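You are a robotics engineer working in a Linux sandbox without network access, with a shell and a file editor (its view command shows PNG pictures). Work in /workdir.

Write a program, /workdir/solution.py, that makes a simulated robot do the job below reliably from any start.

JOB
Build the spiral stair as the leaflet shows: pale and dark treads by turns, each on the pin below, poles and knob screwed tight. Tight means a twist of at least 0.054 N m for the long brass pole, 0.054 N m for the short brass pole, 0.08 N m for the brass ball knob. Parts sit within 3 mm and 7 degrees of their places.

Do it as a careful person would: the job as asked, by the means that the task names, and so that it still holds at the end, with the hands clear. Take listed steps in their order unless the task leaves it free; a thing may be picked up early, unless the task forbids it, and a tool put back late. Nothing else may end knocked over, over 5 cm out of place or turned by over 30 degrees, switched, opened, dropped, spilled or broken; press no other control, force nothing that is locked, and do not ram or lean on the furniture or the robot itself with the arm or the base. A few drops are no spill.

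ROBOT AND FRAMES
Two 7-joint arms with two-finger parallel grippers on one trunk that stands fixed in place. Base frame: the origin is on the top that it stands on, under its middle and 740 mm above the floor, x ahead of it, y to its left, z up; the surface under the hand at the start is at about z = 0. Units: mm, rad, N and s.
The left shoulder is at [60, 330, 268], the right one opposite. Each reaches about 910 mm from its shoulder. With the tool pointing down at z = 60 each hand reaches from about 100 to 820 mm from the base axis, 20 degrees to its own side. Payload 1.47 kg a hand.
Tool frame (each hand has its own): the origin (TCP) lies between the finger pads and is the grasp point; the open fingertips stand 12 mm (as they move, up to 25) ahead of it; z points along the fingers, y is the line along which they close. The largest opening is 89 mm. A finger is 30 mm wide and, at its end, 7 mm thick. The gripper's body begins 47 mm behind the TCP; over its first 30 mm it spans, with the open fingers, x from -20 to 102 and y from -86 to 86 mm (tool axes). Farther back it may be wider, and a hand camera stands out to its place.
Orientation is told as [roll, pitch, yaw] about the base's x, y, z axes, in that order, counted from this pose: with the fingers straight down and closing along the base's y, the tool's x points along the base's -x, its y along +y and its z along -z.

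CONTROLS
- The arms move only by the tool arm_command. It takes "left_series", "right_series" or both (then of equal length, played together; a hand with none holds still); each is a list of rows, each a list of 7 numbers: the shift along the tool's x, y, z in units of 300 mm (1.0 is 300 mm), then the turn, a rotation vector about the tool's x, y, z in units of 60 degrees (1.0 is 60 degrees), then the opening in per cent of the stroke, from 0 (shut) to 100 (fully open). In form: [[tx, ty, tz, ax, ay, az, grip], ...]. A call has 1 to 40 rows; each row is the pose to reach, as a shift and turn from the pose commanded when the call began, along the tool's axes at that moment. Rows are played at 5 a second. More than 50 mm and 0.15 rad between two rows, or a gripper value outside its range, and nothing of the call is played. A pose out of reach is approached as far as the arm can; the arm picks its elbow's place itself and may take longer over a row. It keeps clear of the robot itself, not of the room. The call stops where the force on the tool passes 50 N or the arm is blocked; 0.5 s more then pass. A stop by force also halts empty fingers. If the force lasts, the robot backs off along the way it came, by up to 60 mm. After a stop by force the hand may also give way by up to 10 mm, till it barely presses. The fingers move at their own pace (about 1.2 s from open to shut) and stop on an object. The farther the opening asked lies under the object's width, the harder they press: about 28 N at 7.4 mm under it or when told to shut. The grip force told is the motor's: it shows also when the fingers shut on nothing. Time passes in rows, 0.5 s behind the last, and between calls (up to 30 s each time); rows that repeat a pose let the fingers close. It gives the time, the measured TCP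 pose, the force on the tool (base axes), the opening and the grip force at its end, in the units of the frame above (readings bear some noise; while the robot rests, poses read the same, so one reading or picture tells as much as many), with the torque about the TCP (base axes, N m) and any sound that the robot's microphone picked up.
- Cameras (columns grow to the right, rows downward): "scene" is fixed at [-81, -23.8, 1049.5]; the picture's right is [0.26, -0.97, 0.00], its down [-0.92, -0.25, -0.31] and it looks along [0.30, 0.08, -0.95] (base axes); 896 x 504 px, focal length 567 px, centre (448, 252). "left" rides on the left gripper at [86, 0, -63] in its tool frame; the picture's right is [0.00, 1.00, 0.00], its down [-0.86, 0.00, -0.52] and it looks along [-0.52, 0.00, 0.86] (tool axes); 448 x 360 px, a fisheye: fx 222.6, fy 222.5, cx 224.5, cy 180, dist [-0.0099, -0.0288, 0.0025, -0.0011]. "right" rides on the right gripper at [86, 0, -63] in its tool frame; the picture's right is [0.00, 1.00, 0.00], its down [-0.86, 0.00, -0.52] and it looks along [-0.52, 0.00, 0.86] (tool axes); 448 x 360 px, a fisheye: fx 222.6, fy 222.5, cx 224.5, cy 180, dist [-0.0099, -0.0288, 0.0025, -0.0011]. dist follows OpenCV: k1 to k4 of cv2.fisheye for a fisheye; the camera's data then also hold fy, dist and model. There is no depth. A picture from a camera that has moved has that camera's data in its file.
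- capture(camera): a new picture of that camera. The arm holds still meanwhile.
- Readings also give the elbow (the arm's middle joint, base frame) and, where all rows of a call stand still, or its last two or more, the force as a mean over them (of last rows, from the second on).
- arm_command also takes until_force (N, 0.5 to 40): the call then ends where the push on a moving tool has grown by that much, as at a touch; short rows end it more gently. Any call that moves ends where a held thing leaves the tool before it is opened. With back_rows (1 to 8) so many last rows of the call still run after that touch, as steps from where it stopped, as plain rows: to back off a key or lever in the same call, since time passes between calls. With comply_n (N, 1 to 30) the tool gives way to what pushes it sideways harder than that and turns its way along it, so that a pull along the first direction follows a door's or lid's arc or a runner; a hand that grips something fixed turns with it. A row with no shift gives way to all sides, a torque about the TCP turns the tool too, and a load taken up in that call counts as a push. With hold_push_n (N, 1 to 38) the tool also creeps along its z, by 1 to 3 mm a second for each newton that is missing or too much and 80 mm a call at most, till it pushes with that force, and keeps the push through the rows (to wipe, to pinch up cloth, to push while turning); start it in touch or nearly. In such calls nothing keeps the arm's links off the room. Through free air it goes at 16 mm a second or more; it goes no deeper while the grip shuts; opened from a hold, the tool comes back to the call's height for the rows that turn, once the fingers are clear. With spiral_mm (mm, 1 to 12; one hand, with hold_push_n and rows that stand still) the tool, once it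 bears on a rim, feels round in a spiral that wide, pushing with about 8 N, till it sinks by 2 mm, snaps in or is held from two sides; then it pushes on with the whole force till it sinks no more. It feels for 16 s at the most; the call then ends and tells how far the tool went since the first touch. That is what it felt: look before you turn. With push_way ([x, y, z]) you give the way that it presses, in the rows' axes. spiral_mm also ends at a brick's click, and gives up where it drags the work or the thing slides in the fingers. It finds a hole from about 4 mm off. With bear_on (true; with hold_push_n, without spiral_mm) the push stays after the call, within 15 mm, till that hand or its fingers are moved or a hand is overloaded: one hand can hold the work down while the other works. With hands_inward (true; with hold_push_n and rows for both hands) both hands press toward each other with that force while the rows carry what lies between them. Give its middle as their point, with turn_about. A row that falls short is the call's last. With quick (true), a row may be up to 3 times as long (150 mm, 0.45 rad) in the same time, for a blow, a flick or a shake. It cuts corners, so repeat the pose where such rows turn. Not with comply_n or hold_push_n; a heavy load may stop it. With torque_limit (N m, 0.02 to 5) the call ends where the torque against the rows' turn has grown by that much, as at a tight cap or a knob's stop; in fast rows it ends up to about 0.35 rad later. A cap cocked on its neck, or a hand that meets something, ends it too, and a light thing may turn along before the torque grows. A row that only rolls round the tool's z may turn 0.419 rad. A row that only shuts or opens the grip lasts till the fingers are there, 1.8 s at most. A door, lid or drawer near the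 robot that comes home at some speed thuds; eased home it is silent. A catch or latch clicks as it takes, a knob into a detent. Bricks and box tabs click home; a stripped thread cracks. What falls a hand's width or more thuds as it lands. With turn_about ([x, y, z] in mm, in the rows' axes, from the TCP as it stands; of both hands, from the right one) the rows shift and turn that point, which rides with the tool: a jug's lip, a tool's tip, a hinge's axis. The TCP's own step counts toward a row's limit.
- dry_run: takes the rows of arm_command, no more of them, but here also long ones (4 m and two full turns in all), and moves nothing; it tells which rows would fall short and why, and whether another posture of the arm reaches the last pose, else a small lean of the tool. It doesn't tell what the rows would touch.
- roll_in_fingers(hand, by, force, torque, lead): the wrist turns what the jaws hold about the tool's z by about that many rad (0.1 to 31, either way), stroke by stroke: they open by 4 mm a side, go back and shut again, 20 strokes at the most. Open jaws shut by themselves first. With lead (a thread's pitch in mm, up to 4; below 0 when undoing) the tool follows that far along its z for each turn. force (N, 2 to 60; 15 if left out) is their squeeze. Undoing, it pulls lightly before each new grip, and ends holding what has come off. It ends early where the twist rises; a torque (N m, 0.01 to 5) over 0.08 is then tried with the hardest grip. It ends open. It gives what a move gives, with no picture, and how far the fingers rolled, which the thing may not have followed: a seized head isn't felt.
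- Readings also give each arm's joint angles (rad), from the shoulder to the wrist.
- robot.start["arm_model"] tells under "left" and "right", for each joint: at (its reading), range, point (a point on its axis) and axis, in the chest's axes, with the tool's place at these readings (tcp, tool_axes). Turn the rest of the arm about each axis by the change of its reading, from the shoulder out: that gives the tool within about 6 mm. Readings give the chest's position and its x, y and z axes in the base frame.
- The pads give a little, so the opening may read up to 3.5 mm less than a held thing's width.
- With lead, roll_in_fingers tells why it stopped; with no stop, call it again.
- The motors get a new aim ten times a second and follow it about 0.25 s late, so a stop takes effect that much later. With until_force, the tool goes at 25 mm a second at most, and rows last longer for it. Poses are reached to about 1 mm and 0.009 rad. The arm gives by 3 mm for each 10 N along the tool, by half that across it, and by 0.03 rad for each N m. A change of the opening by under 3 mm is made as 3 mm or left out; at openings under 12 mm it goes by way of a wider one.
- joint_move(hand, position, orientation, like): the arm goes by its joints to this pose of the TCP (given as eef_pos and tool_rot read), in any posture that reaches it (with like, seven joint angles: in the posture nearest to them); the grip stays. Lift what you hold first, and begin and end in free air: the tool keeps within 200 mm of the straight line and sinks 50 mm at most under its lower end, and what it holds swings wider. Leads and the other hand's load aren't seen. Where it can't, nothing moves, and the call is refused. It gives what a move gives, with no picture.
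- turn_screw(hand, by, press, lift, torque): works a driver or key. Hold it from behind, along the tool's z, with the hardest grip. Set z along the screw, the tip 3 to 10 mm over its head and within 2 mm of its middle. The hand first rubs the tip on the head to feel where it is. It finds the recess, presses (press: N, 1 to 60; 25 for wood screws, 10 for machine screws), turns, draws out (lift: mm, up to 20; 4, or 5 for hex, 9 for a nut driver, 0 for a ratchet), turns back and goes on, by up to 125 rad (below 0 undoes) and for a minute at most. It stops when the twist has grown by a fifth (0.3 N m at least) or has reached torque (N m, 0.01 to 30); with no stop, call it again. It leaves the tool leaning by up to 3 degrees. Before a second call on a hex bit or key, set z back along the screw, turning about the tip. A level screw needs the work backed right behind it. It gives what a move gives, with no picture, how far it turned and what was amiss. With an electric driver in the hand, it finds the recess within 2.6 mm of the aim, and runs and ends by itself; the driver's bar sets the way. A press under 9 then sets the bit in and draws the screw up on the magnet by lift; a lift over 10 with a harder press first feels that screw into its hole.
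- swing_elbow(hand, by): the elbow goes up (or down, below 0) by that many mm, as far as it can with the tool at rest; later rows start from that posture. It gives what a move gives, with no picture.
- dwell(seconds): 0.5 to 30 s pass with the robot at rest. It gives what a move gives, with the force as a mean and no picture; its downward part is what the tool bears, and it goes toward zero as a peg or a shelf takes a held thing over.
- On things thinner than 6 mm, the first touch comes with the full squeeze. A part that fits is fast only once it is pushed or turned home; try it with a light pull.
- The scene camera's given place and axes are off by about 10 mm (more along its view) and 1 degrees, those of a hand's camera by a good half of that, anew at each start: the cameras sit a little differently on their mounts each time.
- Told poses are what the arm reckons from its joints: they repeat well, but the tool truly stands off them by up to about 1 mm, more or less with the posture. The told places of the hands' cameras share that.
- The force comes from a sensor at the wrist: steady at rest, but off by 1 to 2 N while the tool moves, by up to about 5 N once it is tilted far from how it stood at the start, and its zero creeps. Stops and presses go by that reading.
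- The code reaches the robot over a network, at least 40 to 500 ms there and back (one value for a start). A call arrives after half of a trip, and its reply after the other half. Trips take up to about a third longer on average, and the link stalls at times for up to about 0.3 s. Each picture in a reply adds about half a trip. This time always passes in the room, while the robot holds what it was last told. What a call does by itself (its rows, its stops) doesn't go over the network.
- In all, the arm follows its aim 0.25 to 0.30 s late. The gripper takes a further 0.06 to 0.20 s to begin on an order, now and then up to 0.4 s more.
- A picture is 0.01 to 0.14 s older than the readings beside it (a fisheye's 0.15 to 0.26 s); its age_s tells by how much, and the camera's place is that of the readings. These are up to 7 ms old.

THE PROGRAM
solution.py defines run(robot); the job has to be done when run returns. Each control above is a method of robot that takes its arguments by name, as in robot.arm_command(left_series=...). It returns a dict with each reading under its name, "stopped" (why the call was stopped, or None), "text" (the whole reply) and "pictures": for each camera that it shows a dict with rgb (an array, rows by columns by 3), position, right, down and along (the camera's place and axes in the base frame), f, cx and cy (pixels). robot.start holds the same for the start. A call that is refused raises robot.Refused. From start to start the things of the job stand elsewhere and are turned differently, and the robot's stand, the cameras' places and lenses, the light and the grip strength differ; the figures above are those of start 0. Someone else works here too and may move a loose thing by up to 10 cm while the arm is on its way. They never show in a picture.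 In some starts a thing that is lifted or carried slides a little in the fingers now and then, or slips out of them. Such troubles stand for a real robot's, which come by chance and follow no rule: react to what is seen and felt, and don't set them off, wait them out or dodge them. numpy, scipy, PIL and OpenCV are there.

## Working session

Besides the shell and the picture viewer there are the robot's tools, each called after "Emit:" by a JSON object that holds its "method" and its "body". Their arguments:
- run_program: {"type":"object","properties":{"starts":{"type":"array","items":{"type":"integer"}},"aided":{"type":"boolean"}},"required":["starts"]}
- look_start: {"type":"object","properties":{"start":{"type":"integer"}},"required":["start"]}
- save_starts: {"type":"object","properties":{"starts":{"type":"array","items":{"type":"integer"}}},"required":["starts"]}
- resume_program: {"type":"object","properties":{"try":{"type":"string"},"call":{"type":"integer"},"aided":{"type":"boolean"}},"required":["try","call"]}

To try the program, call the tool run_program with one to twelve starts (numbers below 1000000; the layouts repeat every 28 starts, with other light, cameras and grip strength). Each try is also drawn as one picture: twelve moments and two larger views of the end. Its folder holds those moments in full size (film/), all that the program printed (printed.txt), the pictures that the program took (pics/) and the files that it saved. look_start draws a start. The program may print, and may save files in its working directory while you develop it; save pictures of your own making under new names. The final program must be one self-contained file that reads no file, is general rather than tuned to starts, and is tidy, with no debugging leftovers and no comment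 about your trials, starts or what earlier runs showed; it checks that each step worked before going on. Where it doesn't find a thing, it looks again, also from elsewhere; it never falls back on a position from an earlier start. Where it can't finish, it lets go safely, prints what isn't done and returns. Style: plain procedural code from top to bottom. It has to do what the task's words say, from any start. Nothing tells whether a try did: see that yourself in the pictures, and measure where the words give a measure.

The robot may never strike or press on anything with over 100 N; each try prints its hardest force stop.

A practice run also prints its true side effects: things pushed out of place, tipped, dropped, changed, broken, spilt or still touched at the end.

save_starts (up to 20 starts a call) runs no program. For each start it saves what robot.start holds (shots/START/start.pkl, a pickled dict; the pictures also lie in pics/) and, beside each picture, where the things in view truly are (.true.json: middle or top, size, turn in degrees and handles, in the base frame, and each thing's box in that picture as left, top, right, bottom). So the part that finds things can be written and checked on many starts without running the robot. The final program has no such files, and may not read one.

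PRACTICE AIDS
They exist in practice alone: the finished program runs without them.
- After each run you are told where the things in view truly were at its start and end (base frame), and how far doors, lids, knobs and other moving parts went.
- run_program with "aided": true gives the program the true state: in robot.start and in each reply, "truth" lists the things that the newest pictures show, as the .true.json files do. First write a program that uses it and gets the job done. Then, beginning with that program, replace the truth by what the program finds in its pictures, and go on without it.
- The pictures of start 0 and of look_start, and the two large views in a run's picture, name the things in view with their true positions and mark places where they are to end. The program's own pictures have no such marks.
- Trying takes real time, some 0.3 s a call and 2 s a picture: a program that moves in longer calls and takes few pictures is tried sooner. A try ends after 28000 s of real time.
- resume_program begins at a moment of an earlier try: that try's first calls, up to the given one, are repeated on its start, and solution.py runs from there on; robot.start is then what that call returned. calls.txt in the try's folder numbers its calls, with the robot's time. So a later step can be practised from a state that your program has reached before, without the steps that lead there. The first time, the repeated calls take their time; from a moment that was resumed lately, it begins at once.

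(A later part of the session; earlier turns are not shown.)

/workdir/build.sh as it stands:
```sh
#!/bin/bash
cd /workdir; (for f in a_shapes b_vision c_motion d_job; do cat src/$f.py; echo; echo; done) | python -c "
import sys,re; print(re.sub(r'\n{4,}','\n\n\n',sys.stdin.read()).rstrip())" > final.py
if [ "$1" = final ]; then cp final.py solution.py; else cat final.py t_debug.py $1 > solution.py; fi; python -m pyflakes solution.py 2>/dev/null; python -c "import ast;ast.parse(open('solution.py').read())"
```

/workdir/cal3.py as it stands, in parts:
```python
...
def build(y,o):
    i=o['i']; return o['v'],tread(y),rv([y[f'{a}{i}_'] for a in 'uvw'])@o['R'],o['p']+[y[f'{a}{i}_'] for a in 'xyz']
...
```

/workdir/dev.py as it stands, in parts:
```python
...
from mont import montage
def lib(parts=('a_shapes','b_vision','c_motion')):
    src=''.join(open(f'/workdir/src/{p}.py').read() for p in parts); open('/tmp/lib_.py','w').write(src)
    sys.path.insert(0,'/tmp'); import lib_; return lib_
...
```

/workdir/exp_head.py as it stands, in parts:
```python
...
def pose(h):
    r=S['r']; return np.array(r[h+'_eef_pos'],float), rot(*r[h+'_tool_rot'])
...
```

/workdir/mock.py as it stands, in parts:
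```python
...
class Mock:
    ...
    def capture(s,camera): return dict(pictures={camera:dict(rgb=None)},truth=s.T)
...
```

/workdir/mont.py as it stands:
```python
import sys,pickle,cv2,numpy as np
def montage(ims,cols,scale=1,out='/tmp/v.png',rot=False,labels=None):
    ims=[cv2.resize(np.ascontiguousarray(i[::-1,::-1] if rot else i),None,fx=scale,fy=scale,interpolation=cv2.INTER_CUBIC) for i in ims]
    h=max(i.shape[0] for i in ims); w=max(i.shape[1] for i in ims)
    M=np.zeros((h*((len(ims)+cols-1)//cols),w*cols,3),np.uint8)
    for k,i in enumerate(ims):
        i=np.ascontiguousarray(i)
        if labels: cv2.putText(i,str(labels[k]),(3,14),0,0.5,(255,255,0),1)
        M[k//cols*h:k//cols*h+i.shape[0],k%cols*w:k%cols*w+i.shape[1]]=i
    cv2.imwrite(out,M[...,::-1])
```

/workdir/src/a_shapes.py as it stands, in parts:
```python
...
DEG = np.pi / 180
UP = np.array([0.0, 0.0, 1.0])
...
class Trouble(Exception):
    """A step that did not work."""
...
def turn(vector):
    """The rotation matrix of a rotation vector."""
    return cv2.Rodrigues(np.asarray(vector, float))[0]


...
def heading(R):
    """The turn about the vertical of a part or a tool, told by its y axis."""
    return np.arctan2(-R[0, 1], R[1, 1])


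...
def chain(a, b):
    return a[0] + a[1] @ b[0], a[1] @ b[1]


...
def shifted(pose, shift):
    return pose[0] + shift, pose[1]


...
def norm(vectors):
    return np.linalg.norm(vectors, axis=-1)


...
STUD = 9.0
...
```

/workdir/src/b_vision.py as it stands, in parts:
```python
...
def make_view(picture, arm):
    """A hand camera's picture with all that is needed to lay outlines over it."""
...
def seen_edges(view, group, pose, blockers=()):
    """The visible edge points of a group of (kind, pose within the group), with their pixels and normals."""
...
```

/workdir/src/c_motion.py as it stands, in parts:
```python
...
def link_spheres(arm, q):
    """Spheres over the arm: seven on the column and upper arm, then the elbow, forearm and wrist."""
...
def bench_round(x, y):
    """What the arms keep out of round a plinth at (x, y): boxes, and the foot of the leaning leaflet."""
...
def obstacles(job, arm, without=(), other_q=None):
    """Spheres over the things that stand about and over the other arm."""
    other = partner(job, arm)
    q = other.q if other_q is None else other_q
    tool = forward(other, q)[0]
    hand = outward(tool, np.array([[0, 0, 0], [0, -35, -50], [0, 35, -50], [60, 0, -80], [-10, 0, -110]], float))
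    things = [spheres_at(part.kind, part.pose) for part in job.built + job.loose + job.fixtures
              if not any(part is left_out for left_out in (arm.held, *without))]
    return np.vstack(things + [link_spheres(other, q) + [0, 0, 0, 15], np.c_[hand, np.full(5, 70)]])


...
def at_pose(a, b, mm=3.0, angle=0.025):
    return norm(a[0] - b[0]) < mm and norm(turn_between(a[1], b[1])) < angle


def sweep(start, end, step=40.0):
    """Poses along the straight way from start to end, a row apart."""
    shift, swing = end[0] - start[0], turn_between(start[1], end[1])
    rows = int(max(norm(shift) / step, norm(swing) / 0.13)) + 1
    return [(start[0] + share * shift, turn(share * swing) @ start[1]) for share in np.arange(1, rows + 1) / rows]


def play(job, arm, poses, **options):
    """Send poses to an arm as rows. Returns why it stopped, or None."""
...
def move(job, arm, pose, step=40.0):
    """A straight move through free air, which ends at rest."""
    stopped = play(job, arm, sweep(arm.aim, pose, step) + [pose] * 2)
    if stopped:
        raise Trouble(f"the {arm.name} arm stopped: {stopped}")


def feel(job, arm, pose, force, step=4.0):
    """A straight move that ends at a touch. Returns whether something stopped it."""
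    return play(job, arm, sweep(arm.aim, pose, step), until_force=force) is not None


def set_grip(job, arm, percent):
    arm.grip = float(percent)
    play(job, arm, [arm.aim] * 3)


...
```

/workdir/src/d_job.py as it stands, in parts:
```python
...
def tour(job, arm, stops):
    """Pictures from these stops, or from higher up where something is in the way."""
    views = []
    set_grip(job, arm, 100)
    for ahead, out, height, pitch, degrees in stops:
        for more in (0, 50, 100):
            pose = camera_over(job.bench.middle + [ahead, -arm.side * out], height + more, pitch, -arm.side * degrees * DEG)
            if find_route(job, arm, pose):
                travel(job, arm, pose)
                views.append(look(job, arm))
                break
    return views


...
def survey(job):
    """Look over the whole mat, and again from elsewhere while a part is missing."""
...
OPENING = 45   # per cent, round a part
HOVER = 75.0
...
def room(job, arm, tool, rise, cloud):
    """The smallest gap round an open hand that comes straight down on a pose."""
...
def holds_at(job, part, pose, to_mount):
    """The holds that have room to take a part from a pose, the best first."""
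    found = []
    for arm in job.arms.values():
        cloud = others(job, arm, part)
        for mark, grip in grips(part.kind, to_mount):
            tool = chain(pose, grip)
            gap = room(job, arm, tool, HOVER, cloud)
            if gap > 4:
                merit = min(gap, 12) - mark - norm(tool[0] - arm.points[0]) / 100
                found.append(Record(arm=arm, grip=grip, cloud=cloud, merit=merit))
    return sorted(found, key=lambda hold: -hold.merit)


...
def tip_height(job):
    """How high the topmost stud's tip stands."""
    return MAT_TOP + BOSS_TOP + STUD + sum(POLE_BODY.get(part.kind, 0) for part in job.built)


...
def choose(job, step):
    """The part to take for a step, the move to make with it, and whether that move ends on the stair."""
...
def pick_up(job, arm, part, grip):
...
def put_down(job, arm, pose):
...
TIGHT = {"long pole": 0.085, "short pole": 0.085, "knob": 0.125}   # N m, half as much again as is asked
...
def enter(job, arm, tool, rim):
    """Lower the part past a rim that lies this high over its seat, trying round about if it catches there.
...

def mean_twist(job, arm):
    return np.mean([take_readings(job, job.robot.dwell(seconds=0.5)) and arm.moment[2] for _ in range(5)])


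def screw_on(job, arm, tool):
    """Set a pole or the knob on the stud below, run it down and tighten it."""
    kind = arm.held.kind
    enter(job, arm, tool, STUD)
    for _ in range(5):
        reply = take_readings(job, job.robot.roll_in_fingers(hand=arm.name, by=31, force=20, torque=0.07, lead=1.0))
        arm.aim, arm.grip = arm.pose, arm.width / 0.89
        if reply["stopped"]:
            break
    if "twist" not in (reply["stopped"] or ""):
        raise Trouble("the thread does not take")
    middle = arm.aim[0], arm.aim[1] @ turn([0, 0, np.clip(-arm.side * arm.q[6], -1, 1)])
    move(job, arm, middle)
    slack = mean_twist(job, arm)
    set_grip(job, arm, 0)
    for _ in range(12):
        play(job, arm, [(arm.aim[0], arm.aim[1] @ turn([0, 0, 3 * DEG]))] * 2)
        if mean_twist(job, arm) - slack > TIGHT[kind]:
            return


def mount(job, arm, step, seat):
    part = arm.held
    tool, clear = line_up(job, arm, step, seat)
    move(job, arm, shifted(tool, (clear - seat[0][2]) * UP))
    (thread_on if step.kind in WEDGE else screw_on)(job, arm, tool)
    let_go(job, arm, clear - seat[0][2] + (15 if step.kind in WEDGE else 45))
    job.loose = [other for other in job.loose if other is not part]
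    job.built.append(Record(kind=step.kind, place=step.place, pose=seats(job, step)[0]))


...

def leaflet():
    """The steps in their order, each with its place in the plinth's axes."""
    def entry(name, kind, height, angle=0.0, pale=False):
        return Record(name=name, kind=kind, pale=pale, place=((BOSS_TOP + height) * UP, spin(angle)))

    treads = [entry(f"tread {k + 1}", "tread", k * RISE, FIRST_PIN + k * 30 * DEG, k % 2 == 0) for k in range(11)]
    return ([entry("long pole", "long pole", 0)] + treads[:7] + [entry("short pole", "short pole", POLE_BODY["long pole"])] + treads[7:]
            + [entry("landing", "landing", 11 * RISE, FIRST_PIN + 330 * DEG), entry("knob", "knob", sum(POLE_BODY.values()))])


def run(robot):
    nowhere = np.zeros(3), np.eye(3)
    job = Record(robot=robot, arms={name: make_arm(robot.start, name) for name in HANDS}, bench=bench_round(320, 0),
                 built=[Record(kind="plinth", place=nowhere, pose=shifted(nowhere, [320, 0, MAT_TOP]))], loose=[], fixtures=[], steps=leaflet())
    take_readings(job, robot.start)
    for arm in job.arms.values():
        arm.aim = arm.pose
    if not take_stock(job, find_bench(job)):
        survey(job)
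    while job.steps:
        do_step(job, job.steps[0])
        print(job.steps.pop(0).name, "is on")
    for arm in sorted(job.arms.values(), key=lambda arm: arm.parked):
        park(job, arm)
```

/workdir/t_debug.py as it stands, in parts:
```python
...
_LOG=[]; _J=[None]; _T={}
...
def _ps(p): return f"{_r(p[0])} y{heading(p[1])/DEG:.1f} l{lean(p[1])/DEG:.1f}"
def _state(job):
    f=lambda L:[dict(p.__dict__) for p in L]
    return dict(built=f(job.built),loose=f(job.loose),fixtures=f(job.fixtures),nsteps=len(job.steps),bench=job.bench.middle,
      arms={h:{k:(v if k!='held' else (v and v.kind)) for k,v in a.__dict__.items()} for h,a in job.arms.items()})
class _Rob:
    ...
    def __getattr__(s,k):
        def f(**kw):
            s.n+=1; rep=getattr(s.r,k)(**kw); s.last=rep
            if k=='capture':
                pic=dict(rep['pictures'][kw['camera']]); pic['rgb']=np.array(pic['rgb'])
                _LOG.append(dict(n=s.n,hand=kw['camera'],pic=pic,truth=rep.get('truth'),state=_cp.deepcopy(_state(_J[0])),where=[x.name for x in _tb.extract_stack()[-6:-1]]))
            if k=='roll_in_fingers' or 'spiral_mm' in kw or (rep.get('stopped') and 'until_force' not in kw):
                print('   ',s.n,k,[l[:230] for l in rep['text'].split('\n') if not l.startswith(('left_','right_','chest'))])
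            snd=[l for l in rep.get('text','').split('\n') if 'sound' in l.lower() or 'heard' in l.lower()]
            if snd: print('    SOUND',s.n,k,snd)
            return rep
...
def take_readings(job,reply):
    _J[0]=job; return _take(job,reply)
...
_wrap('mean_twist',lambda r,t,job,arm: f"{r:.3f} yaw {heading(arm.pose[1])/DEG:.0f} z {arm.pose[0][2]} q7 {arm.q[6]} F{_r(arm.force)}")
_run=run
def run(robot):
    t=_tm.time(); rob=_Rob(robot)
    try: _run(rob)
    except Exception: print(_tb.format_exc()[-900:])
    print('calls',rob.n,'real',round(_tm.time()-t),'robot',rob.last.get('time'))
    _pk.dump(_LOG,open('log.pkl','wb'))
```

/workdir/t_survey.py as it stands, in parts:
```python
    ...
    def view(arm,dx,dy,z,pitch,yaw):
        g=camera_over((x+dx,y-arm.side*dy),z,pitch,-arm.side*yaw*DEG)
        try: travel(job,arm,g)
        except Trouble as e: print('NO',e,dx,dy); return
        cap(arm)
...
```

View /workdir/runs/020_start0/film.png

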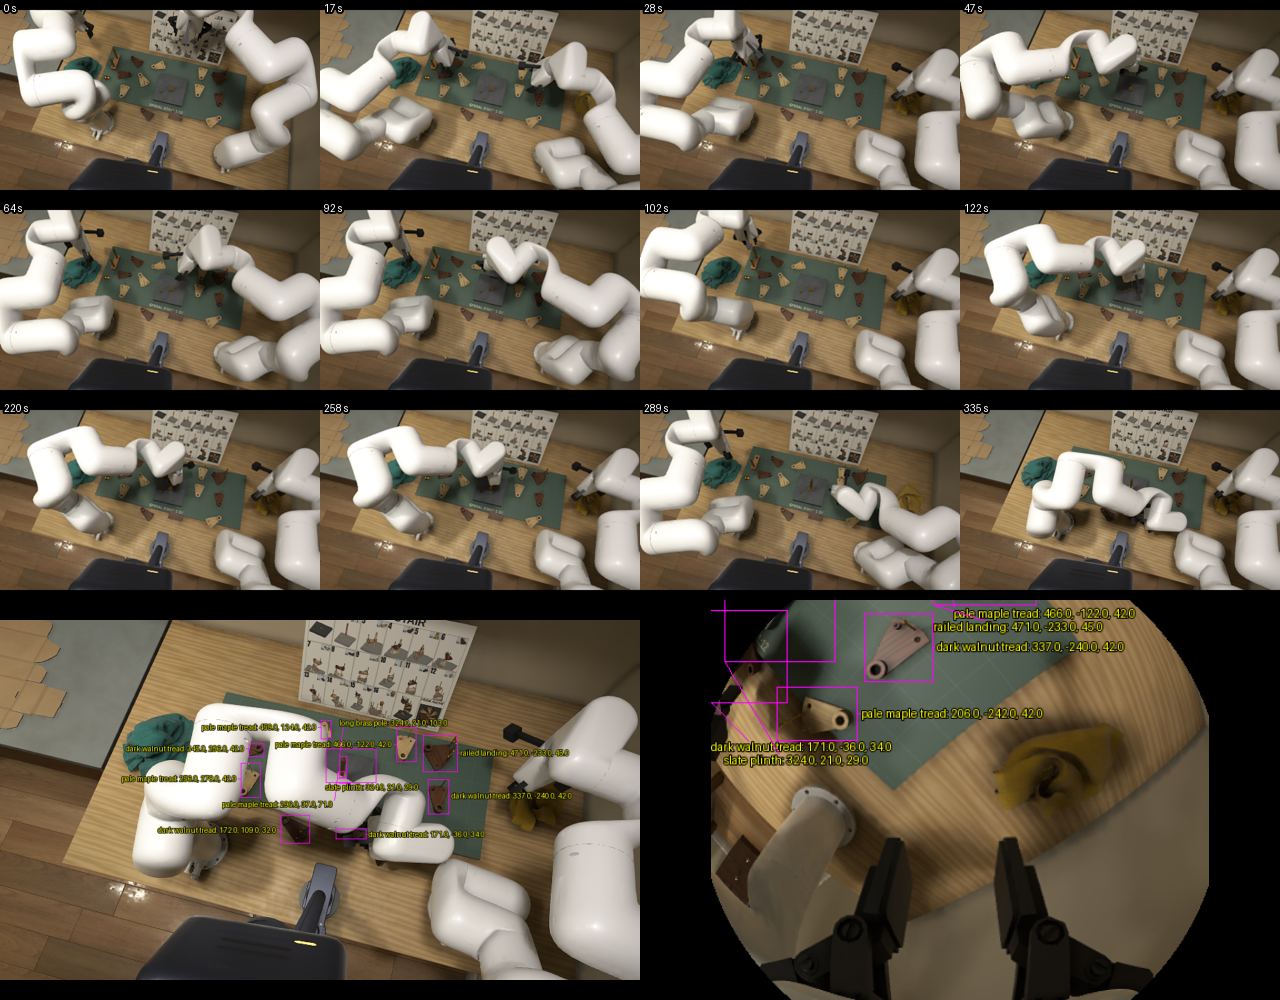

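```bash
cd /workdir; wc -l src/*.py final.py; head -5 runs/020_start0/printed.txt; sed -n '1,3p;130,170p' runs/020_start0/calls.txt | cut -c1-200; ls runs/020_start0
```

```text
   181 src/a_shapes.py
   418 src/b_vision.py
   260 src/c_motion.py
   430 src/d_job.py
  1291 final.py
  2580 total
  [59] take_stock True 12v 13s stair [324.6, 19.4, 10.0] y0.0 l0.0 tre0.84/1.5 tre0.81/1.3 tre0.81/1.4 tre0.76/1.8 tre0.79/0.4 tre0.71/1.5 tre0.71/0.4 tre0.74/1.5 tre0.73/0.5 lan0.70 tre0.66/0.9 tre0.64/0.6 lon0.52 sho0.47 kno0.62
  [59] choose long pole: [436.8, 366.0, 9.5] y-0.0 l0.1 left grip y30 l0 final True 0.1s
  [72] pick_up [437.1, 364.7, 9.4] y0.3 l0.1 q0.57 w12.1
  [76] see_load q0.62 d[-0.7, -0.4, -0.2] r[0.0, 0.2, 0.0] w12.1
  [76] line_up stair [323.9, 20.0, 10.0] y0.3 l0.0 axis [323.6, 19.9, 39.0] tool [322.7, 19.6, 148.6] y30.2 l0.2
1 1.2 s arm_command
2 3.4 s joint_move
3 4.7 s arm_command
130 263.4 s dwell
131 265.1 s arm_command
132 266.9 s arm_command
133 268.3 s arm_command
134 270.1 s joint_move
135 271.3 s arm_command
136 273.6 s joint_move
137 275.8 s joint_move
138 278.0 s arm_command
139 278.1 s capture
140 279.6 s arm_command
141 283.4 s arm_command
142 285.4 s arm_command
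143 287.3 s arm_command
144 289.1 s arm_command
145 290.9 s arm_command
146 292.6 s joint_move
147 294.2 s joint_move
148 295.9 s joint_move
149 297.6 s joint_move
150 298.9 s arm_command
151 299.0 s capture
152 300.6 s arm_command
153 302.7 s arm_command
154 304.0 s arm_command
155 306.4 s arm_command
156 312.5 s arm_command
157 313.7 s arm_command
158 317.0 s arm_command
159 318.6 s arm_command
160 321.3 s arm_command
161 322.6 s arm_command
162 324.5 s joint_move
163 325.7 s arm_command
164 327.8 s joint_move
165 329.6 s joint_move
166 330.9 s arm_command
167 330.9 s capture
168 332.4 s arm_command
169 334.7 s arm_command
calls.txt
film
film.png
log.pkl
pics
printed.txt
solution.py
```

```bash
cd /workdir; ls runs/020_start0/film runs/020_start0/pics | head -60 | tr '\n' ' '; cat >> dev.py <<'E'
def load_log(S,f):
    L=pickle.load(open(f,'rb'))
    for e in L:
        st=e['state']; R=S.Record
        job=R(built=[R(**p) for p in st['built']],loose=[R(**p) for p in st['loose']],fixtures=[R(**p) for p in st['fixtures']],bench=S.bench_round(*st['bench']),arms={h:R(**a) for h,a in st['arms'].items()})
        e['job']=job; e['arm']=job.arms[e['hand']]; e['view']=S.make_view(e['pic'],e['arm'])
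    return L
def full(S,view,items=(),scale=2,gam=0.8):
    im=(255*(view.rgb/255.)**gam).astype(np.uint8); im=cv2.resize(im,None,fx=scale,fy=scale,interpolation=cv2.INTER_CUBIC)
    for it,c in zip(items,[(255,0,255),(0,255,255),(0,255,0)]*20):
        for q in (S.seen_edges(view,*it)[1]+.5)*scale-.5: cv2.circle(im,tuple(np.round(q*4).astype(int)),2,c,-1,cv2.LINE_AA,2)
    return im[::-1,::-1]
E
sed -i "s/def lib(parts=('a_shapes','b_vision','c_motion')):/def lib(parts=('a_shapes','b_vision','c_motion','d_job')):/" dev.py
cat > /tmp/a.py <<'E'
import sys; sys.path.insert(0,'/workdir')
from dev import *
S=lib(); from lib_ import *
L=load_log(S,'runs/020_start0/log.pkl')
print([(e['n'],e['where'][-2]) for e in L])
ims=[full(S,e['view'],scale=1.5) for e in L if e['n'] in (76,139,151,167)]
montage(ims,2)
E
python /tmp/a.py
```

```text
runs/020_start0/film: 00_0s.png 01_17s.png 02_28s.png 03_47s.png 04_64s.png 05_92s.png 06_102s.png 07_122s.png 08_220s.png 09_258s.png 10_289s.png 11_335s.png  runs/020_start0/pics: 000_left.json 000_left.png 000_right.json 000_right.png 000_scene.json 000_scene.png 004_right.json 004_right.png 013_left.json 013_left.png 022_left.json 022_left.png 027_left.json 027_left.png 031_left.json 031_left.png 035_left.json 035_left.png 042_left.json 042_left.png 052_right.json 052_right.png 056_right.json 056_right.png 061_right.json 061_right.png 064_right.json 064_right.png 072_right.json 072_right.png 083_left.json 083_left.png 094_left.json 094_left.png 165_right.json 165_right.png 178_right.json 178_right.png 196_left.json 196_left.png [(4, 'tour'), (11, 'tour'), (18, 'tour'), (22, 'tour'), (26, 'tour'), (29, 'tour'), (35, 'tour'), (43, 'tour'), (46, 'tour'), (50, 'tour'), (53, 'tour'), (59, 'tour'), (67, 'pick_up'), (76, 'line_up'), (139, 'pick_up'),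 (151, 'line_up'), (167, 'pick_up')]
```

View /tmp/v.png

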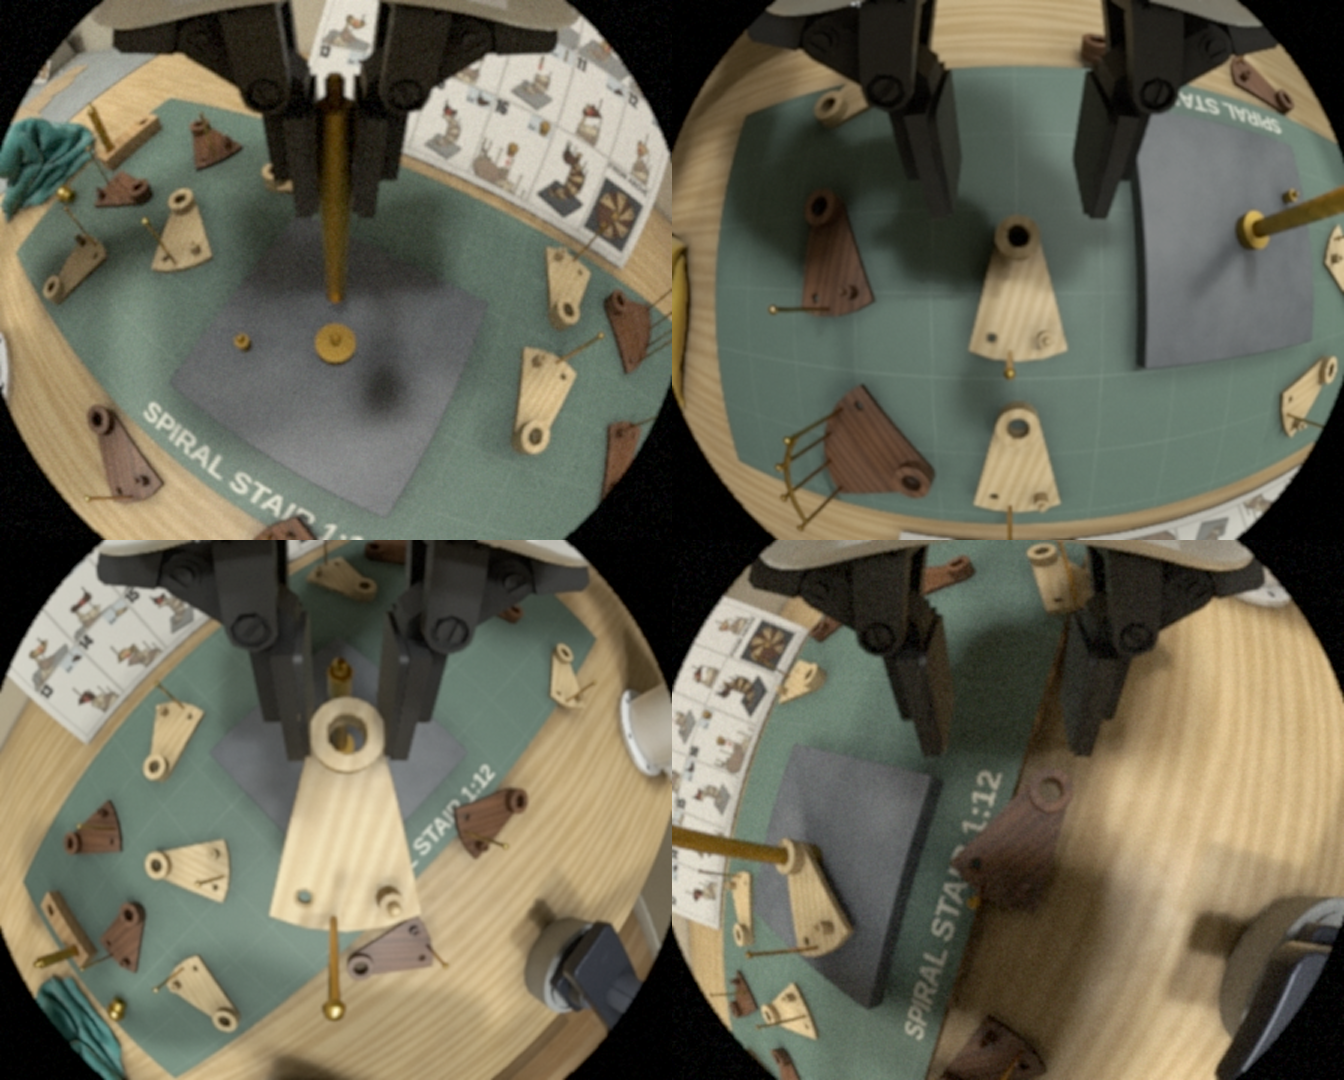

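```bash
cd /workdir; python - <<'E'
p='t_debug.py'; s=open(p).read()
s=s.replace("if k=='roll_in_fingers' or 'spiral_mm' in kw or (rep.get('stopped') and 'until_force' not in kw):","if k=='roll_in_fingers' or 'spiral_mm' in kw or (rep.get('stopped') and not ('until_force' in kw and 'grown' in rep['stopped'])):")
s=s.replace("_run=run\n",'''_ds=do_step
def do_step(job,step):
    _LOG.append(dict(n=job.robot.n,state=_cp.deepcopy(_state(job)),where=['step',step.name])); return _ds(job,step)
def _restore(rob,run_name,n):
    L=_pk.load(open(f'/workdir/runs/{run_name}/log.pkl','rb')); st=[e for e in L if e['n']<=n][-1]['state']; R=Record
    job=R(robot=rob,built=[R(**p) for p in st['built']],loose=[R(**p) for p in st['loose']],fixtures=[R(**p) for p in st['fixtures']],bench=bench_round(*st['bench']),arms={h:R(**a) for h,a in st['arms'].items()},steps=leaflet()[-st['nsteps']:])
    for a in job.arms.values():
        if a.held: a.held=min((p for p in job.loose if p.kind==a.held),key=lambda p:0)
    _J[0]=job; rob.n=n
    if 'left_eef_pos' in rob.start: take_readings(job,rob.start)
    return job
_run=run
''')
open(p,'w').write(s)
p='dev.py'; s=open(p).read()
s=s.replace("L=pickle.load(open(f,'rb'))\n    for e in L:","L=[e for e in pickle.load(open(f,'rb')) if 'pic' in e]\n    for e in L:")
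open(p,'w').write(s)
E
cat > t_x.py <<'E'
def _run(rob):
    job=_restore(rob,'020_start0',168); arm=job.arms['left']; arm.aim=arm.pose
    print(arm.q,_ps(arm.pose))
    for k in range(3):
        print(play(job,arm,sweep(arm.aim,shifted(arm.aim,-20*UP),4),until_force=6),arm.pose[0],arm.q,arm.force,rob.last['left_elbow'])
    print(rob.last['text'])
    rob.capture(camera='right'); rob.r.capture(camera='scene')
E
./build.sh t_x.py
```

```text
(no output)
```

Emit:
{"method": "resume_program", "body": {"try": "020_start0", "call": 168, "aided": true}}

```text
start 0: the program ran to its end; ended at 337 s after 5 calls; force stops 0; side effects: none; picture: runs/021_start0/film.png
truly, at the start (base frame, mm): pale maple tread middle [206.0, -242.0, 42.0], turned 114.0 degrees; dark walnut tread middle [172.0, 109.0, 32.0], turned -132.0 degrees; pale maple tread middle [361.0, -122.0, 42.0], turned -15.0 degrees; dark walnut tread middle [458.0, 249.0, 42.0], turned -130.0 degrees; pale maple tread middle [459.0, 124.0, 42.0], turned -74.0 degrees; dark walnut tread middle [171.0, -36.0, 34.0], turned 62.0 degrees; pale maple tread middle [256.0, 278.0, 42.0], turned -15.0 degrees; dark walnut tread middle [337.0, -240.0, 42.0], turned -6.0 degrees; pale maple tread middle [466.0, -122.0, 42.0], turned -15.0 degrees; dark walnut tread middle [345.0, 296.0, 42.0], turned 88.0 degrees; pale maple tread middle [351.0, 179.0, 42.0], turned -152.0 degrees; railed landing middle [471.0, -233.0, 45.0], turned -143.0 degrees; long brass pole middle [438.0, 365.0, 74.0], turned 90.0 degrees; short brass pole middle [382.0, 365.0, 58.0], turned 90.0 degrees; brass ball knob middle [308.0, 386.0, 21.0], turned -80.0 degrees; teal t-shirt middle [304.0, 545.0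, 34.0], its own corners (two of the hem, then the upper outer ends) [[373.0, 545.0, 2.0], [316.0, 545.0, 1.0], [275.0, 639.0, 1.0], [363.0, 463.0, 5.0]], the middle of its top edge [213.0, 550.0, 2.0], 21% lying open
truly, at the end (base frame, mm): pale maple tread middle [206.0, -242.0, 42.0], turned 114.0 degrees; dark walnut tread middle [172.0, 109.0, 32.0], turned -132.0 degrees; pale maple tread middle [296.0, 37.0, 71.0], turned 120.0 degrees; dark walnut tread middle [458.0, 249.0, 42.0], turned -130.0 degrees; pale maple tread middle [459.0, 124.0, 42.0], turned -74.0 degrees; dark walnut tread middle [171.0, -36.0, 34.0], turned 62.0 degrees; pale maple tread middle [256.0, 278.0, 42.0], turned -15.0 degrees; dark walnut tread middle [337.0, -240.0, 42.0], turned -6.0 degrees; pale maple tread middle [466.0, -122.0, 42.0], turned -15.0 degrees; dark walnut tread middle [345.0, 296.0, 42.0], turned 88.0 degrees; pale maple tread middle [351.0, 179.0, 42.0], turned -153.0 degrees; railed landing middle [471.0, -233.0, 45.0], turned -143.0 degrees; long brass pole middle [324.0, 21.0, 103.0], turned 83.0 degrees; short brass pole middle [382.0, 365.0, 58.0], turned 90.0 degrees; brass ball knob middle [306.0, 385.0, 21.0], turned -130.0 degrees; slate plinth middle [324.0, 21.0, 29.0], turned -90.0 degrees
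[ 1.365  0.339  0.063  1.97  -0.267  1.262 -2.782] [174.5, -81.8, 102.6] y-72.5 l27.2
None [174.2 -81.8  81.6] [ 1.36   0.375  0.065  1.984 -0.278  1.213 -2.768] [-0.4 -0.1  0.3] [88.9, 176.8, 521.0]
it fell short [174.  -81.6  77.1] [ 1.36   0.382  0.066  1.988 -0.279  1.201 -2.765] [-0.2  0.   0.4] [89.9, 175.0, 520.0]
it fell short [174.  -81.6  77.2] [ 1.36   0.382  0.066  1.988 -0.279  1.203 -2.765] [-0.4  0.   0.4] [89.9, 175.0, 520.0]
time: 336.4
left_eef_pos: [174.0, -81.6, 77.2]
left_tool_rot: [0.339, 0.339, -1.148]
left_ft_force: [-0.4, 0.0, 0.4]
left_moment: [-0.01, -0.05, -0.05]
left_gripper_width: 40.0
left_finger_force: 0.0
left_joint angles: [1.36, 0.382, 0.066, 1.988, -0.279, 1.203, -2.765]
left_elbow: [89.9, 175.0, 520.0]
left hand out of reach, approached as far as the arm can: row 1 (row 1: the arm would meet the other arm; short by 3.0 mm and 0.0 rad)
right_eef_pos: [323.9, -372.3, 250.3]
right_tool_rot: [0.0, -0.003, -2.269]
right_ft_force: [0.3, -0.3, -0.4]
right_moment: [0.06, 0.07, -0.01]
right_gripper_width: 39.6
right_finger_force: 0.1
right_joint angles: [-0.141, -0.74, -0.012, 2.597, -0.012, 1.285, -1.019]
right_elbow: [-97.0, -307.9, 519.8]
left joints allow a turn about the tool's z of: [0.349, -0.175]
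chest position: [-0.1, 0.1, 268.1]
chest axes: [[1.0, 0.0, 0.0], [0.0, 1.0, 0.0], [0.0, 0.0, 1.0]]
calls 172 real 3 robot None
```

```bash
cd /workdir; cat > /tmp/a.py <<'E'
import sys; sys.path.insert(0,'/workdir')
from dev import *
S=lib(); from lib_ import *
L=load_log(S,'runs/020_start0/log.pkl'); job=L[-1]['job']
l,r=job.arms['left'],job.arms['right']
q=np.array([1.36, 0.382, 0.066, 1.988, -0.279, 1.203, -2.765])
a,b=link_spheres(l,q),link_spheres(r,r.q); D=cdist(a[:,:3],b[:,:3])-a[:,3:]-b[:,3]
i,j=np.unravel_index(D.argmin(),D.shape); print(D.min(),i,j,a[i],b[j]); print(D.min(1).round(), D.min(0).round())
E
python /tmp/a.py
cat > t_x.py <<'E'
def _run(rob):
    job=_restore(rob,'020_start0',79); arm=job.arms['left']; arm.aim=arm.pose
    def yaw():
        t=[t for t in rob.r.capture(camera='left')['truth'] if 'long' in t['name']][0]; return t['yaw'],t['centre'][2]
    def roll(t):
        r=take_readings(job,rob.roll_in_fingers(hand='left',by=31,force=20,torque=t,lead=1.0)); arm.aim,arm.grip=arm.pose,arm.width/.89
        print(yaw(),arm.pose[0][2]); return r['stopped']
    print(yaw())
    while not roll(0.07): pass
    def rd(n=6):
        o=[]
        for _ in range(n): take_readings(job,rob.dwell(seconds=0.5)); o.append(arm.moment[2])
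        return o
    print(rd(12))
    roll(0.085); roll(0.10)
    move(job,arm,(arm.aim[0], arm.aim[1] @ turn([0, 0, np.clip(-arm.side * arm.q[6], -1, 1)])))
    print('open',rd(8)); set_grip(job,arm,0); print('shut',rd(8),rob.last['left_finger_force'])
    for k in range(10):
        play(job, arm, [(arm.aim[0], arm.aim[1] @ turn([0, 0, 4 * DEG]))] * 2)
        m=arm.moment[2]; o=rd(); print(round(heading(arm.pose[1])/DEG,1),yaw(),m,o,round(np.mean(o),3))
    print(rob.last['text'])
    set_grip(job,arm,30); print(yaw(),rd())
E
./build.sh t_x.py
```

```text
33.09123409961802 15 4 [ 129.24733819 -189.10983693  304.42440465   50.        ] [  59.9 -329.9  268.1   78. ]
[528. 528. 528. 522. 503. 462. 423. 390. 358. 274. 239. 203. 168. 132.
  98.  33.  48.  72.] [185. 143. 109.  81.  33.  48.  88. 144. 207. 213. 190. 174. 167. 168.
 179. 234. 211. 191.]
```

Emit:
{"method": "resume_program", "body": {"try": "020_start0", "call": 79, "aided": true}}

```text
start 0: the program ran to its end; ended at 353 s after 127 calls; force stops 0; side effects: none; picture: runs/022_start0/film.png
truly, at the start (base frame, mm): pale maple tread middle [206.0, -242.0, 42.0], turned 114.0 degrees; dark walnut tread middle [172.0, 109.0, 32.0], turned -132.0 degrees; pale maple tread middle [361.0, -122.0, 42.0], turned -15.0 degrees; dark walnut tread middle [458.0, 249.0, 42.0], turned -130.0 degrees; pale maple tread middle [459.0, 124.0, 42.0], turned -74.0 degrees; dark walnut tread middle [171.0, -36.0, 34.0], turned 62.0 degrees; pale maple tread middle [256.0, 278.0, 42.0], turned -15.0 degrees; dark walnut tread middle [337.0, -240.0, 42.0], turned -6.0 degrees; pale maple tread middle [466.0, -122.0, 42.0], turned -15.0 degrees; dark walnut tread middle [345.0, 296.0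, 42.0], turned 88.0 degrees; pale maple tread middle [351.0, 179.0, 42.0], turned -152.0 degrees; railed landing middle [471.0, -233.0, 45.0], turned -143.0 degrees; long brass pole middle [438.0, 365.0, 74.0], turned 90.0 degrees; short brass pole middle [382.0, 365.0, 58.0], turned 90.0 degrees; brass ball knob middle [308.0, 386.0, 21.0], turned -80.0 degrees; teal t-shirt middle [304.0, 545.0, 34.0], its own corners (two of the hem, then the upper outer ends) [[373.0, 545.0, 2.0], [316.0, 545.0, 1.0], [275.0, 639.0, 1.0], [363.0, 463.0, 5.0]], the middle of its top edge [213.0, 550.0, 2.0], 21% lying open
truly, at the end (base frame, mm): pale maple tread middle [206.0, -242.0, 42.0], turned 114.0 degrees; dark walnut tread middle [172.0, 109.0, 32.0], turned -132.0 degrees; pale maple tread middle [361.0, -122.0, 42.0], turned -15.0 degrees; dark walnut tread middle [458.0, 249.0, 42.0], turned -130.0 degrees; pale maple tread middle [459.0, 124.0, 42.0], turned -74.0 degrees; dark walnut tread middle [171.0, -36.0, 34.0], turned 62.0 degrees; pale maple tread middle [256.0, 278.0, 42.0], turned -15.0 degrees; dark walnut tread middle [337.0, -240.0, 42.0], turned -6.0 degrees; pale maple tread middle [466.0, -122.0, 42.0], turned -15.0 degrees; dark walnut tread middle [345.0, 296.0, 42.0], turned 88.0 degrees; pale maple tread middle [351.0, 179.0, 42.0], turned -153.0 degrees; railed landing middle [471.0, -233.0, 45.0], turned -143.0 degrees; long brass pole middle [324.0, 21.0, 103.0], turned 85.0 degrees; short brass pole middle [382.0, 365.0, 58.0], turned 90.0 degrees; brass ball knob middle [306.0, 385.0, 21.0], turned -130.0 degrees; slate plinth middle [324.0, 21.0, 29.0], turned -90.0 degrees
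.0), np.float64(0.0)]
shut [np.float64(0.01), np.float64(0.01), np.float64(0.01), np.float64(0.01), np.float64(0.01), np.float64(0.01), np.float64(0.0), np.float64(0.01)] 27.7
129.6 (85.0, 103.0) 0.09 [np.float64(0.07), np.float64(0.05), np.float64(0.06), np.float64(0.05), np.float64(0.05), np.float64(0.05)] 0.055
125.5 (85.0, 103.0) 0.05 [np.float64(0.04), np.float64(0.03), np.float64(0.03), np.float64(0.02), np.float64(0.02), np.float64(0.02)] 0.027
121.3 (85.0, 103.0) 0.06 [np.float64(0.04), np.float64(0.04), np.float64(0.03), np.float64(0.02), np.float64(0.01), np.float64(0.0)] 0.023
117.2 (85.0, 103.0) 0.08 [np.float64(0.05), np.float64(0.04), np.float64(0.04), np.float64(0.04), np.float64(0.04), np.float64(0.04)] 0.042
113.4 (85.0, 103.0) 0.11 [np.float64(0.1), np.float64(0.09), np.float64(0.08), np.float64(0.08), np.float64(0.07), np.float64(0.06)] 0.08
109.5 (85.0, 103.0) 0.09 [np.float64(0.06), np.float64(0.06), np.float64(0.06), np.float64(0.06), np.float64(0.07), np.float64(0.07)] 0.063
105.5 (85.0, 103.0) 0.07 [np.float64(0.08), np.float64(0.08), np.float64(0.07), np.float64(0.07), np.float64(0.05), np.float64(0.05)] 0.067
101.4 (85.0, 103.0) 0.06 [np.float64(0.04), np.float64(0.05), np.float64(0.04), np.float64(0.03), np.float64(0.03), np.float64(0.03)] 0.037
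97.3 (85.0, 103.0) 0.08 [np.float64(0.05), np.float64(0.04), np.float64(0.03), np.float64(0.02), np.float64(0.02), np.float64(0.01)] 0.028
93.2 (85.0, 103.0) 0.11 [np.float64(0.08), np.float64(0.07), np.float64(0.06), np.float64(0.06), np.float64(0.05), np.float64(0.05)] 0.062
time: 344.5
left_eef_pos: [324.0, 20.7, 147.5]
left_tool_rot: [-0.002, 0.01, 1.627]
left_ft_force: [-0.1, 0.9, 0.1]
left_mean force: [-0.27, 0.93, 0.26]
left_moment: [0.08, 0.02, 0.05]
left_gripper_width: 12.1
left_finger_force: 27.9
left_joint angles: [0.517, -0.11, 0.344, 2.407, 0.058, 0.831, -0.696]
left_elbow: [66.2, 306.0, 564.9]
right_eef_pos: [323.6, -372.3, 250.3]
right_tool_rot: [-0.003, -0.002, -2.272]
right_ft_force: [0.2, -0.1, -0.4]
right_mean force: [0.21, -0.08, -0.37]
right_moment: [0.02, 0.05, 0.0]
right_gripper_width: 88.9
right_finger_force: 0.2
right_joint angles: [-0.143, -0.738, -0.014, 2.597, -0.009, 1.286, -1.019]
right_elbow: [-97.0, -308.0, 519.9]
chest position: [-0.1, 0.1, 268.1]
chest axes: [[1.0, 0.0, 0.0], [0.0, 1.0, 0.0], [0.0, 0.0, 1.0]]
(85.0, 103.0) [np.float64(0.0), np.float64(0.0), np.float64(0.0), np.float64(0.0), np.float64(0.0), np.float64(0.0)]
calls 190 real 313 robot 353.1
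```

```bash
cd /workdir; head -20 runs/022*/printed.txt | cut -c1-250
```

```text
(89.0, 107.0)
    80 roll_in_fingers ['time: 183.4', 'fingers rolled: 16.581', 'strokes: 6']
(-142.0, 104.0) 149.1
    81 roll_in_fingers ['time: 207.3', 'fingers rolled: 1.902', 'strokes: 3', 'stopped: the twist at the wrist rose to the torque asked for']
(86.0, 103.0) 148.1
[np.float64(0.0), np.float64(0.0), np.float64(0.0), np.float64(0.0), np.float64(0.0), np.float64(0.0), np.float64(0.0), np.float64(0.0), np.float64(0.0), np.float64(0.0), np.float64(0.0), np.float64(0.0)]
    94 roll_in_fingers ['time: 232.7', 'fingers rolled: 0.017', 'strokes: 2', 'stopped: the twist at the wrist rose to the torque asked for']
(85.0, 103.0) 148.0
    95 roll_in_fingers ['time: 244.8', 'fingers rolled: 0.017', 'strokes: 2', 'stopped: the twist at the wrist rose to the torque asked for']
(85.0, 103.0) 147.8
open [np.float64(-0.01), np.float64(-0.01), np.float64(-0.01), np.float64(-0.01), np.float64(-0.01), np.float64(-0.01), np.float64(0.0), np.float64(0.0)]
shut [np.float64(0.01), np.float64(0.01), np.float64(0.01), np.float64(0.01), np.float64(0.01), np.float64(0.01), np.float64(0.0), np.float64(0.01)] 27.7
129.6 (85.0, 103.0) 0.09 [np.float64(0.07), np.float64(0.05), np.float64(0.06), np.float64(0.05), np.float64(0.05), np.float64(0.05)] 0.055
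125.5 (85.0, 103.0) 0.05 [np.float64(0.04), np.float64(0.03), np.float64(0.03), np.float64(0.02), np.float64(0.02), np.float64(0.02)] 0.027
121.3 (85.0, 103.0) 0.06 [np.float64(0.04), np.float64(0.04), np.float64(0.03), np.float64(0.02), np.float64(0.01), np.float64(0.0)] 0.023
117.2 (85.0, 103.0) 0.08 [np.float64(0.05), np.float64(0.04), np.float64(0.04), np.float64(0.04), np.float64(0.04), np.float64(0.04)] 0.042
113.4 (85.0, 103.0) 0.11 [np.float64(0.1), np.float64(0.09), np.float64(0.08), np.float64(0.08), np.float64(0.07), np.float64(0.06)] 0.08
109.5 (85.0, 103.0) 0.09 [np.float64(0.06), np.float64(0.06), np.float64(0.06), np.float64(0.06), np.float64(0.07), np.float64(0.07)] 0.063
105.5 (85.0, 103.0) 0.07 [np.float64(0.08), np.float64(0.08), np.float64(0.07), np.float64(0.07), np.float64(0.05), np.float64(0.05)] 0.067
101.4 (85.0, 103.0) 0.06 [np.float64(0.04), np.float64(0.05), np.float64(0.04), np.float64(0.03), np.float64(0.03), np.float64(0.03)] 0.037
```

```bash
cd /workdir
python - <<'E'
p='src/c_motion.py'; s=open(p).read()
s=s.replace("link_spheres(other, q) + [0, 0, 0, 15]","link_spheres(other, q) + [0, 0, 0, 40]")
open(p,'w').write(s)
p='src/d_job.py'; s=open(p).read()
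s=s.replace('''    views = []
    set_grip(job, arm, 100)
''','''    views = []
    if arm.grip < 100:
        set_grip(job, arm, 100)
''')
a=s.index('def mean_twist'); b=s.index('def mount(')
s=s[:a]+'''def screw_on(job, arm, tool):
    """Set a pole or the knob on the stud below, run it down and tighten it."""
    enter(job, arm, tool, STUD)
    rolled = 0.0
    for _ in range(5):
        reply = take_readings(job, job.robot.roll_in_fingers(hand=arm.name, by=31, force=20, torque=TIGHT[arm.held.kind], lead=1.0))
        arm.aim, arm.grip, rolled = arm.pose, arm.width / 0.89, rolled + abs(reply["fingers rolled"])
        if reply["stopped"]:
            break
    if "torque asked" not in (reply["stopped"] or "") or rolled < 10:
        raise Trouble("the thread does not take")


'''+s[b:]
a=s.index('def do_step'); b=s.index('def leaflet')
s=s[:a]+'''def back_off(job):
    """After a mishap: lift the hands clear and put back what they still hold."""
    for arm in job.arms.values():
        if not arm.parked:
            if arm.held is None or arm.grip > 0:
                arm.held = None
                set_grip(job, arm, OPENING)
            near_stair = norm(arm.aim[0][:2] - job.built[0].pose[0][:2]) < 60
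            feel(job, arm, shifted(arm.aim, max((tip_height(job) + 60) * near_stair - arm.aim[0][2], 20) * UP), 15, 5)
        if arm.held is not None:
            put_down(job, arm, arm.held.pose)


def do_step(job, step):
    for _ in range(8):
        way = None
        try:
            part, way, final = choose(job, step)
            pick_up(job, way.arm, part, way.grip)
            if final:
                return mount(job, way.arm, step, way.goal)
            put_down(job, way.arm, way.goal)
        except Trouble as trouble:
            print(f"{step.name}: {trouble}; trying again")
            job.failed += [(way.arm, chain(part.pose, way.grip))] if way else []
            back_off(job)
            survey(job)
    raise Trouble("too many tries went wrong")


'''+s[b:]
s=s.replace('''            gap = room(job, arm, tool, HOVER, cloud)
            if gap > 4:
''','''            gap = room(job, arm, tool, HOVER, cloud)
            if gap > 4:
                mark += 20 * sum(arm is other and at_pose(tool, tried, 10, 0.4) for other, tried in job.failed)
''')
s=s.replace("loose=[], fixtures=[], steps=leaflet())","loose=[], fixtures=[],\n                 failed=[], steps=leaflet())")
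open(p,'w').write(s)
p='t_debug.py'; s=open(p).read()
s='\n'.join(l for l in s.split('\n') if 'mean_twist' not in l)
s=s.replace("steps=leaflet()[-st['nsteps']:])","steps=leaflet()[-st['nsteps']:],failed=[])")
s=s.replace("if k=='roll_in_fingers' or","if (k=='roll_in_fingers' and rep.get('stopped')) or")
s=s.replace("not ('until_force' in kw and 'grown' in rep['stopped'])):","not ('until_force' in kw and ('grown' in rep['stopped'] or 'touch' in rep['stopped']))) or 'out of reach' in rep.get('text',''):")
s=s.replace("if not l.startswith(('left_','right_','chest'))])","if not l.startswith(('left_','right_','chest'))],[k for k in rep if 'roll' in k])")
s=s.replace("    _pk.dump(_LOG,open('log.pkl','wb'))","    _pk.dump(_LOG,open('log.pkl','wb'))\n    print('.'*3000); print('END calls',rob.n,'real',round(_tm.time()-t),'left',len(_J[0].steps))")
open(p,'w').write(s)
E
./build.sh
```

```text
(no output)
```

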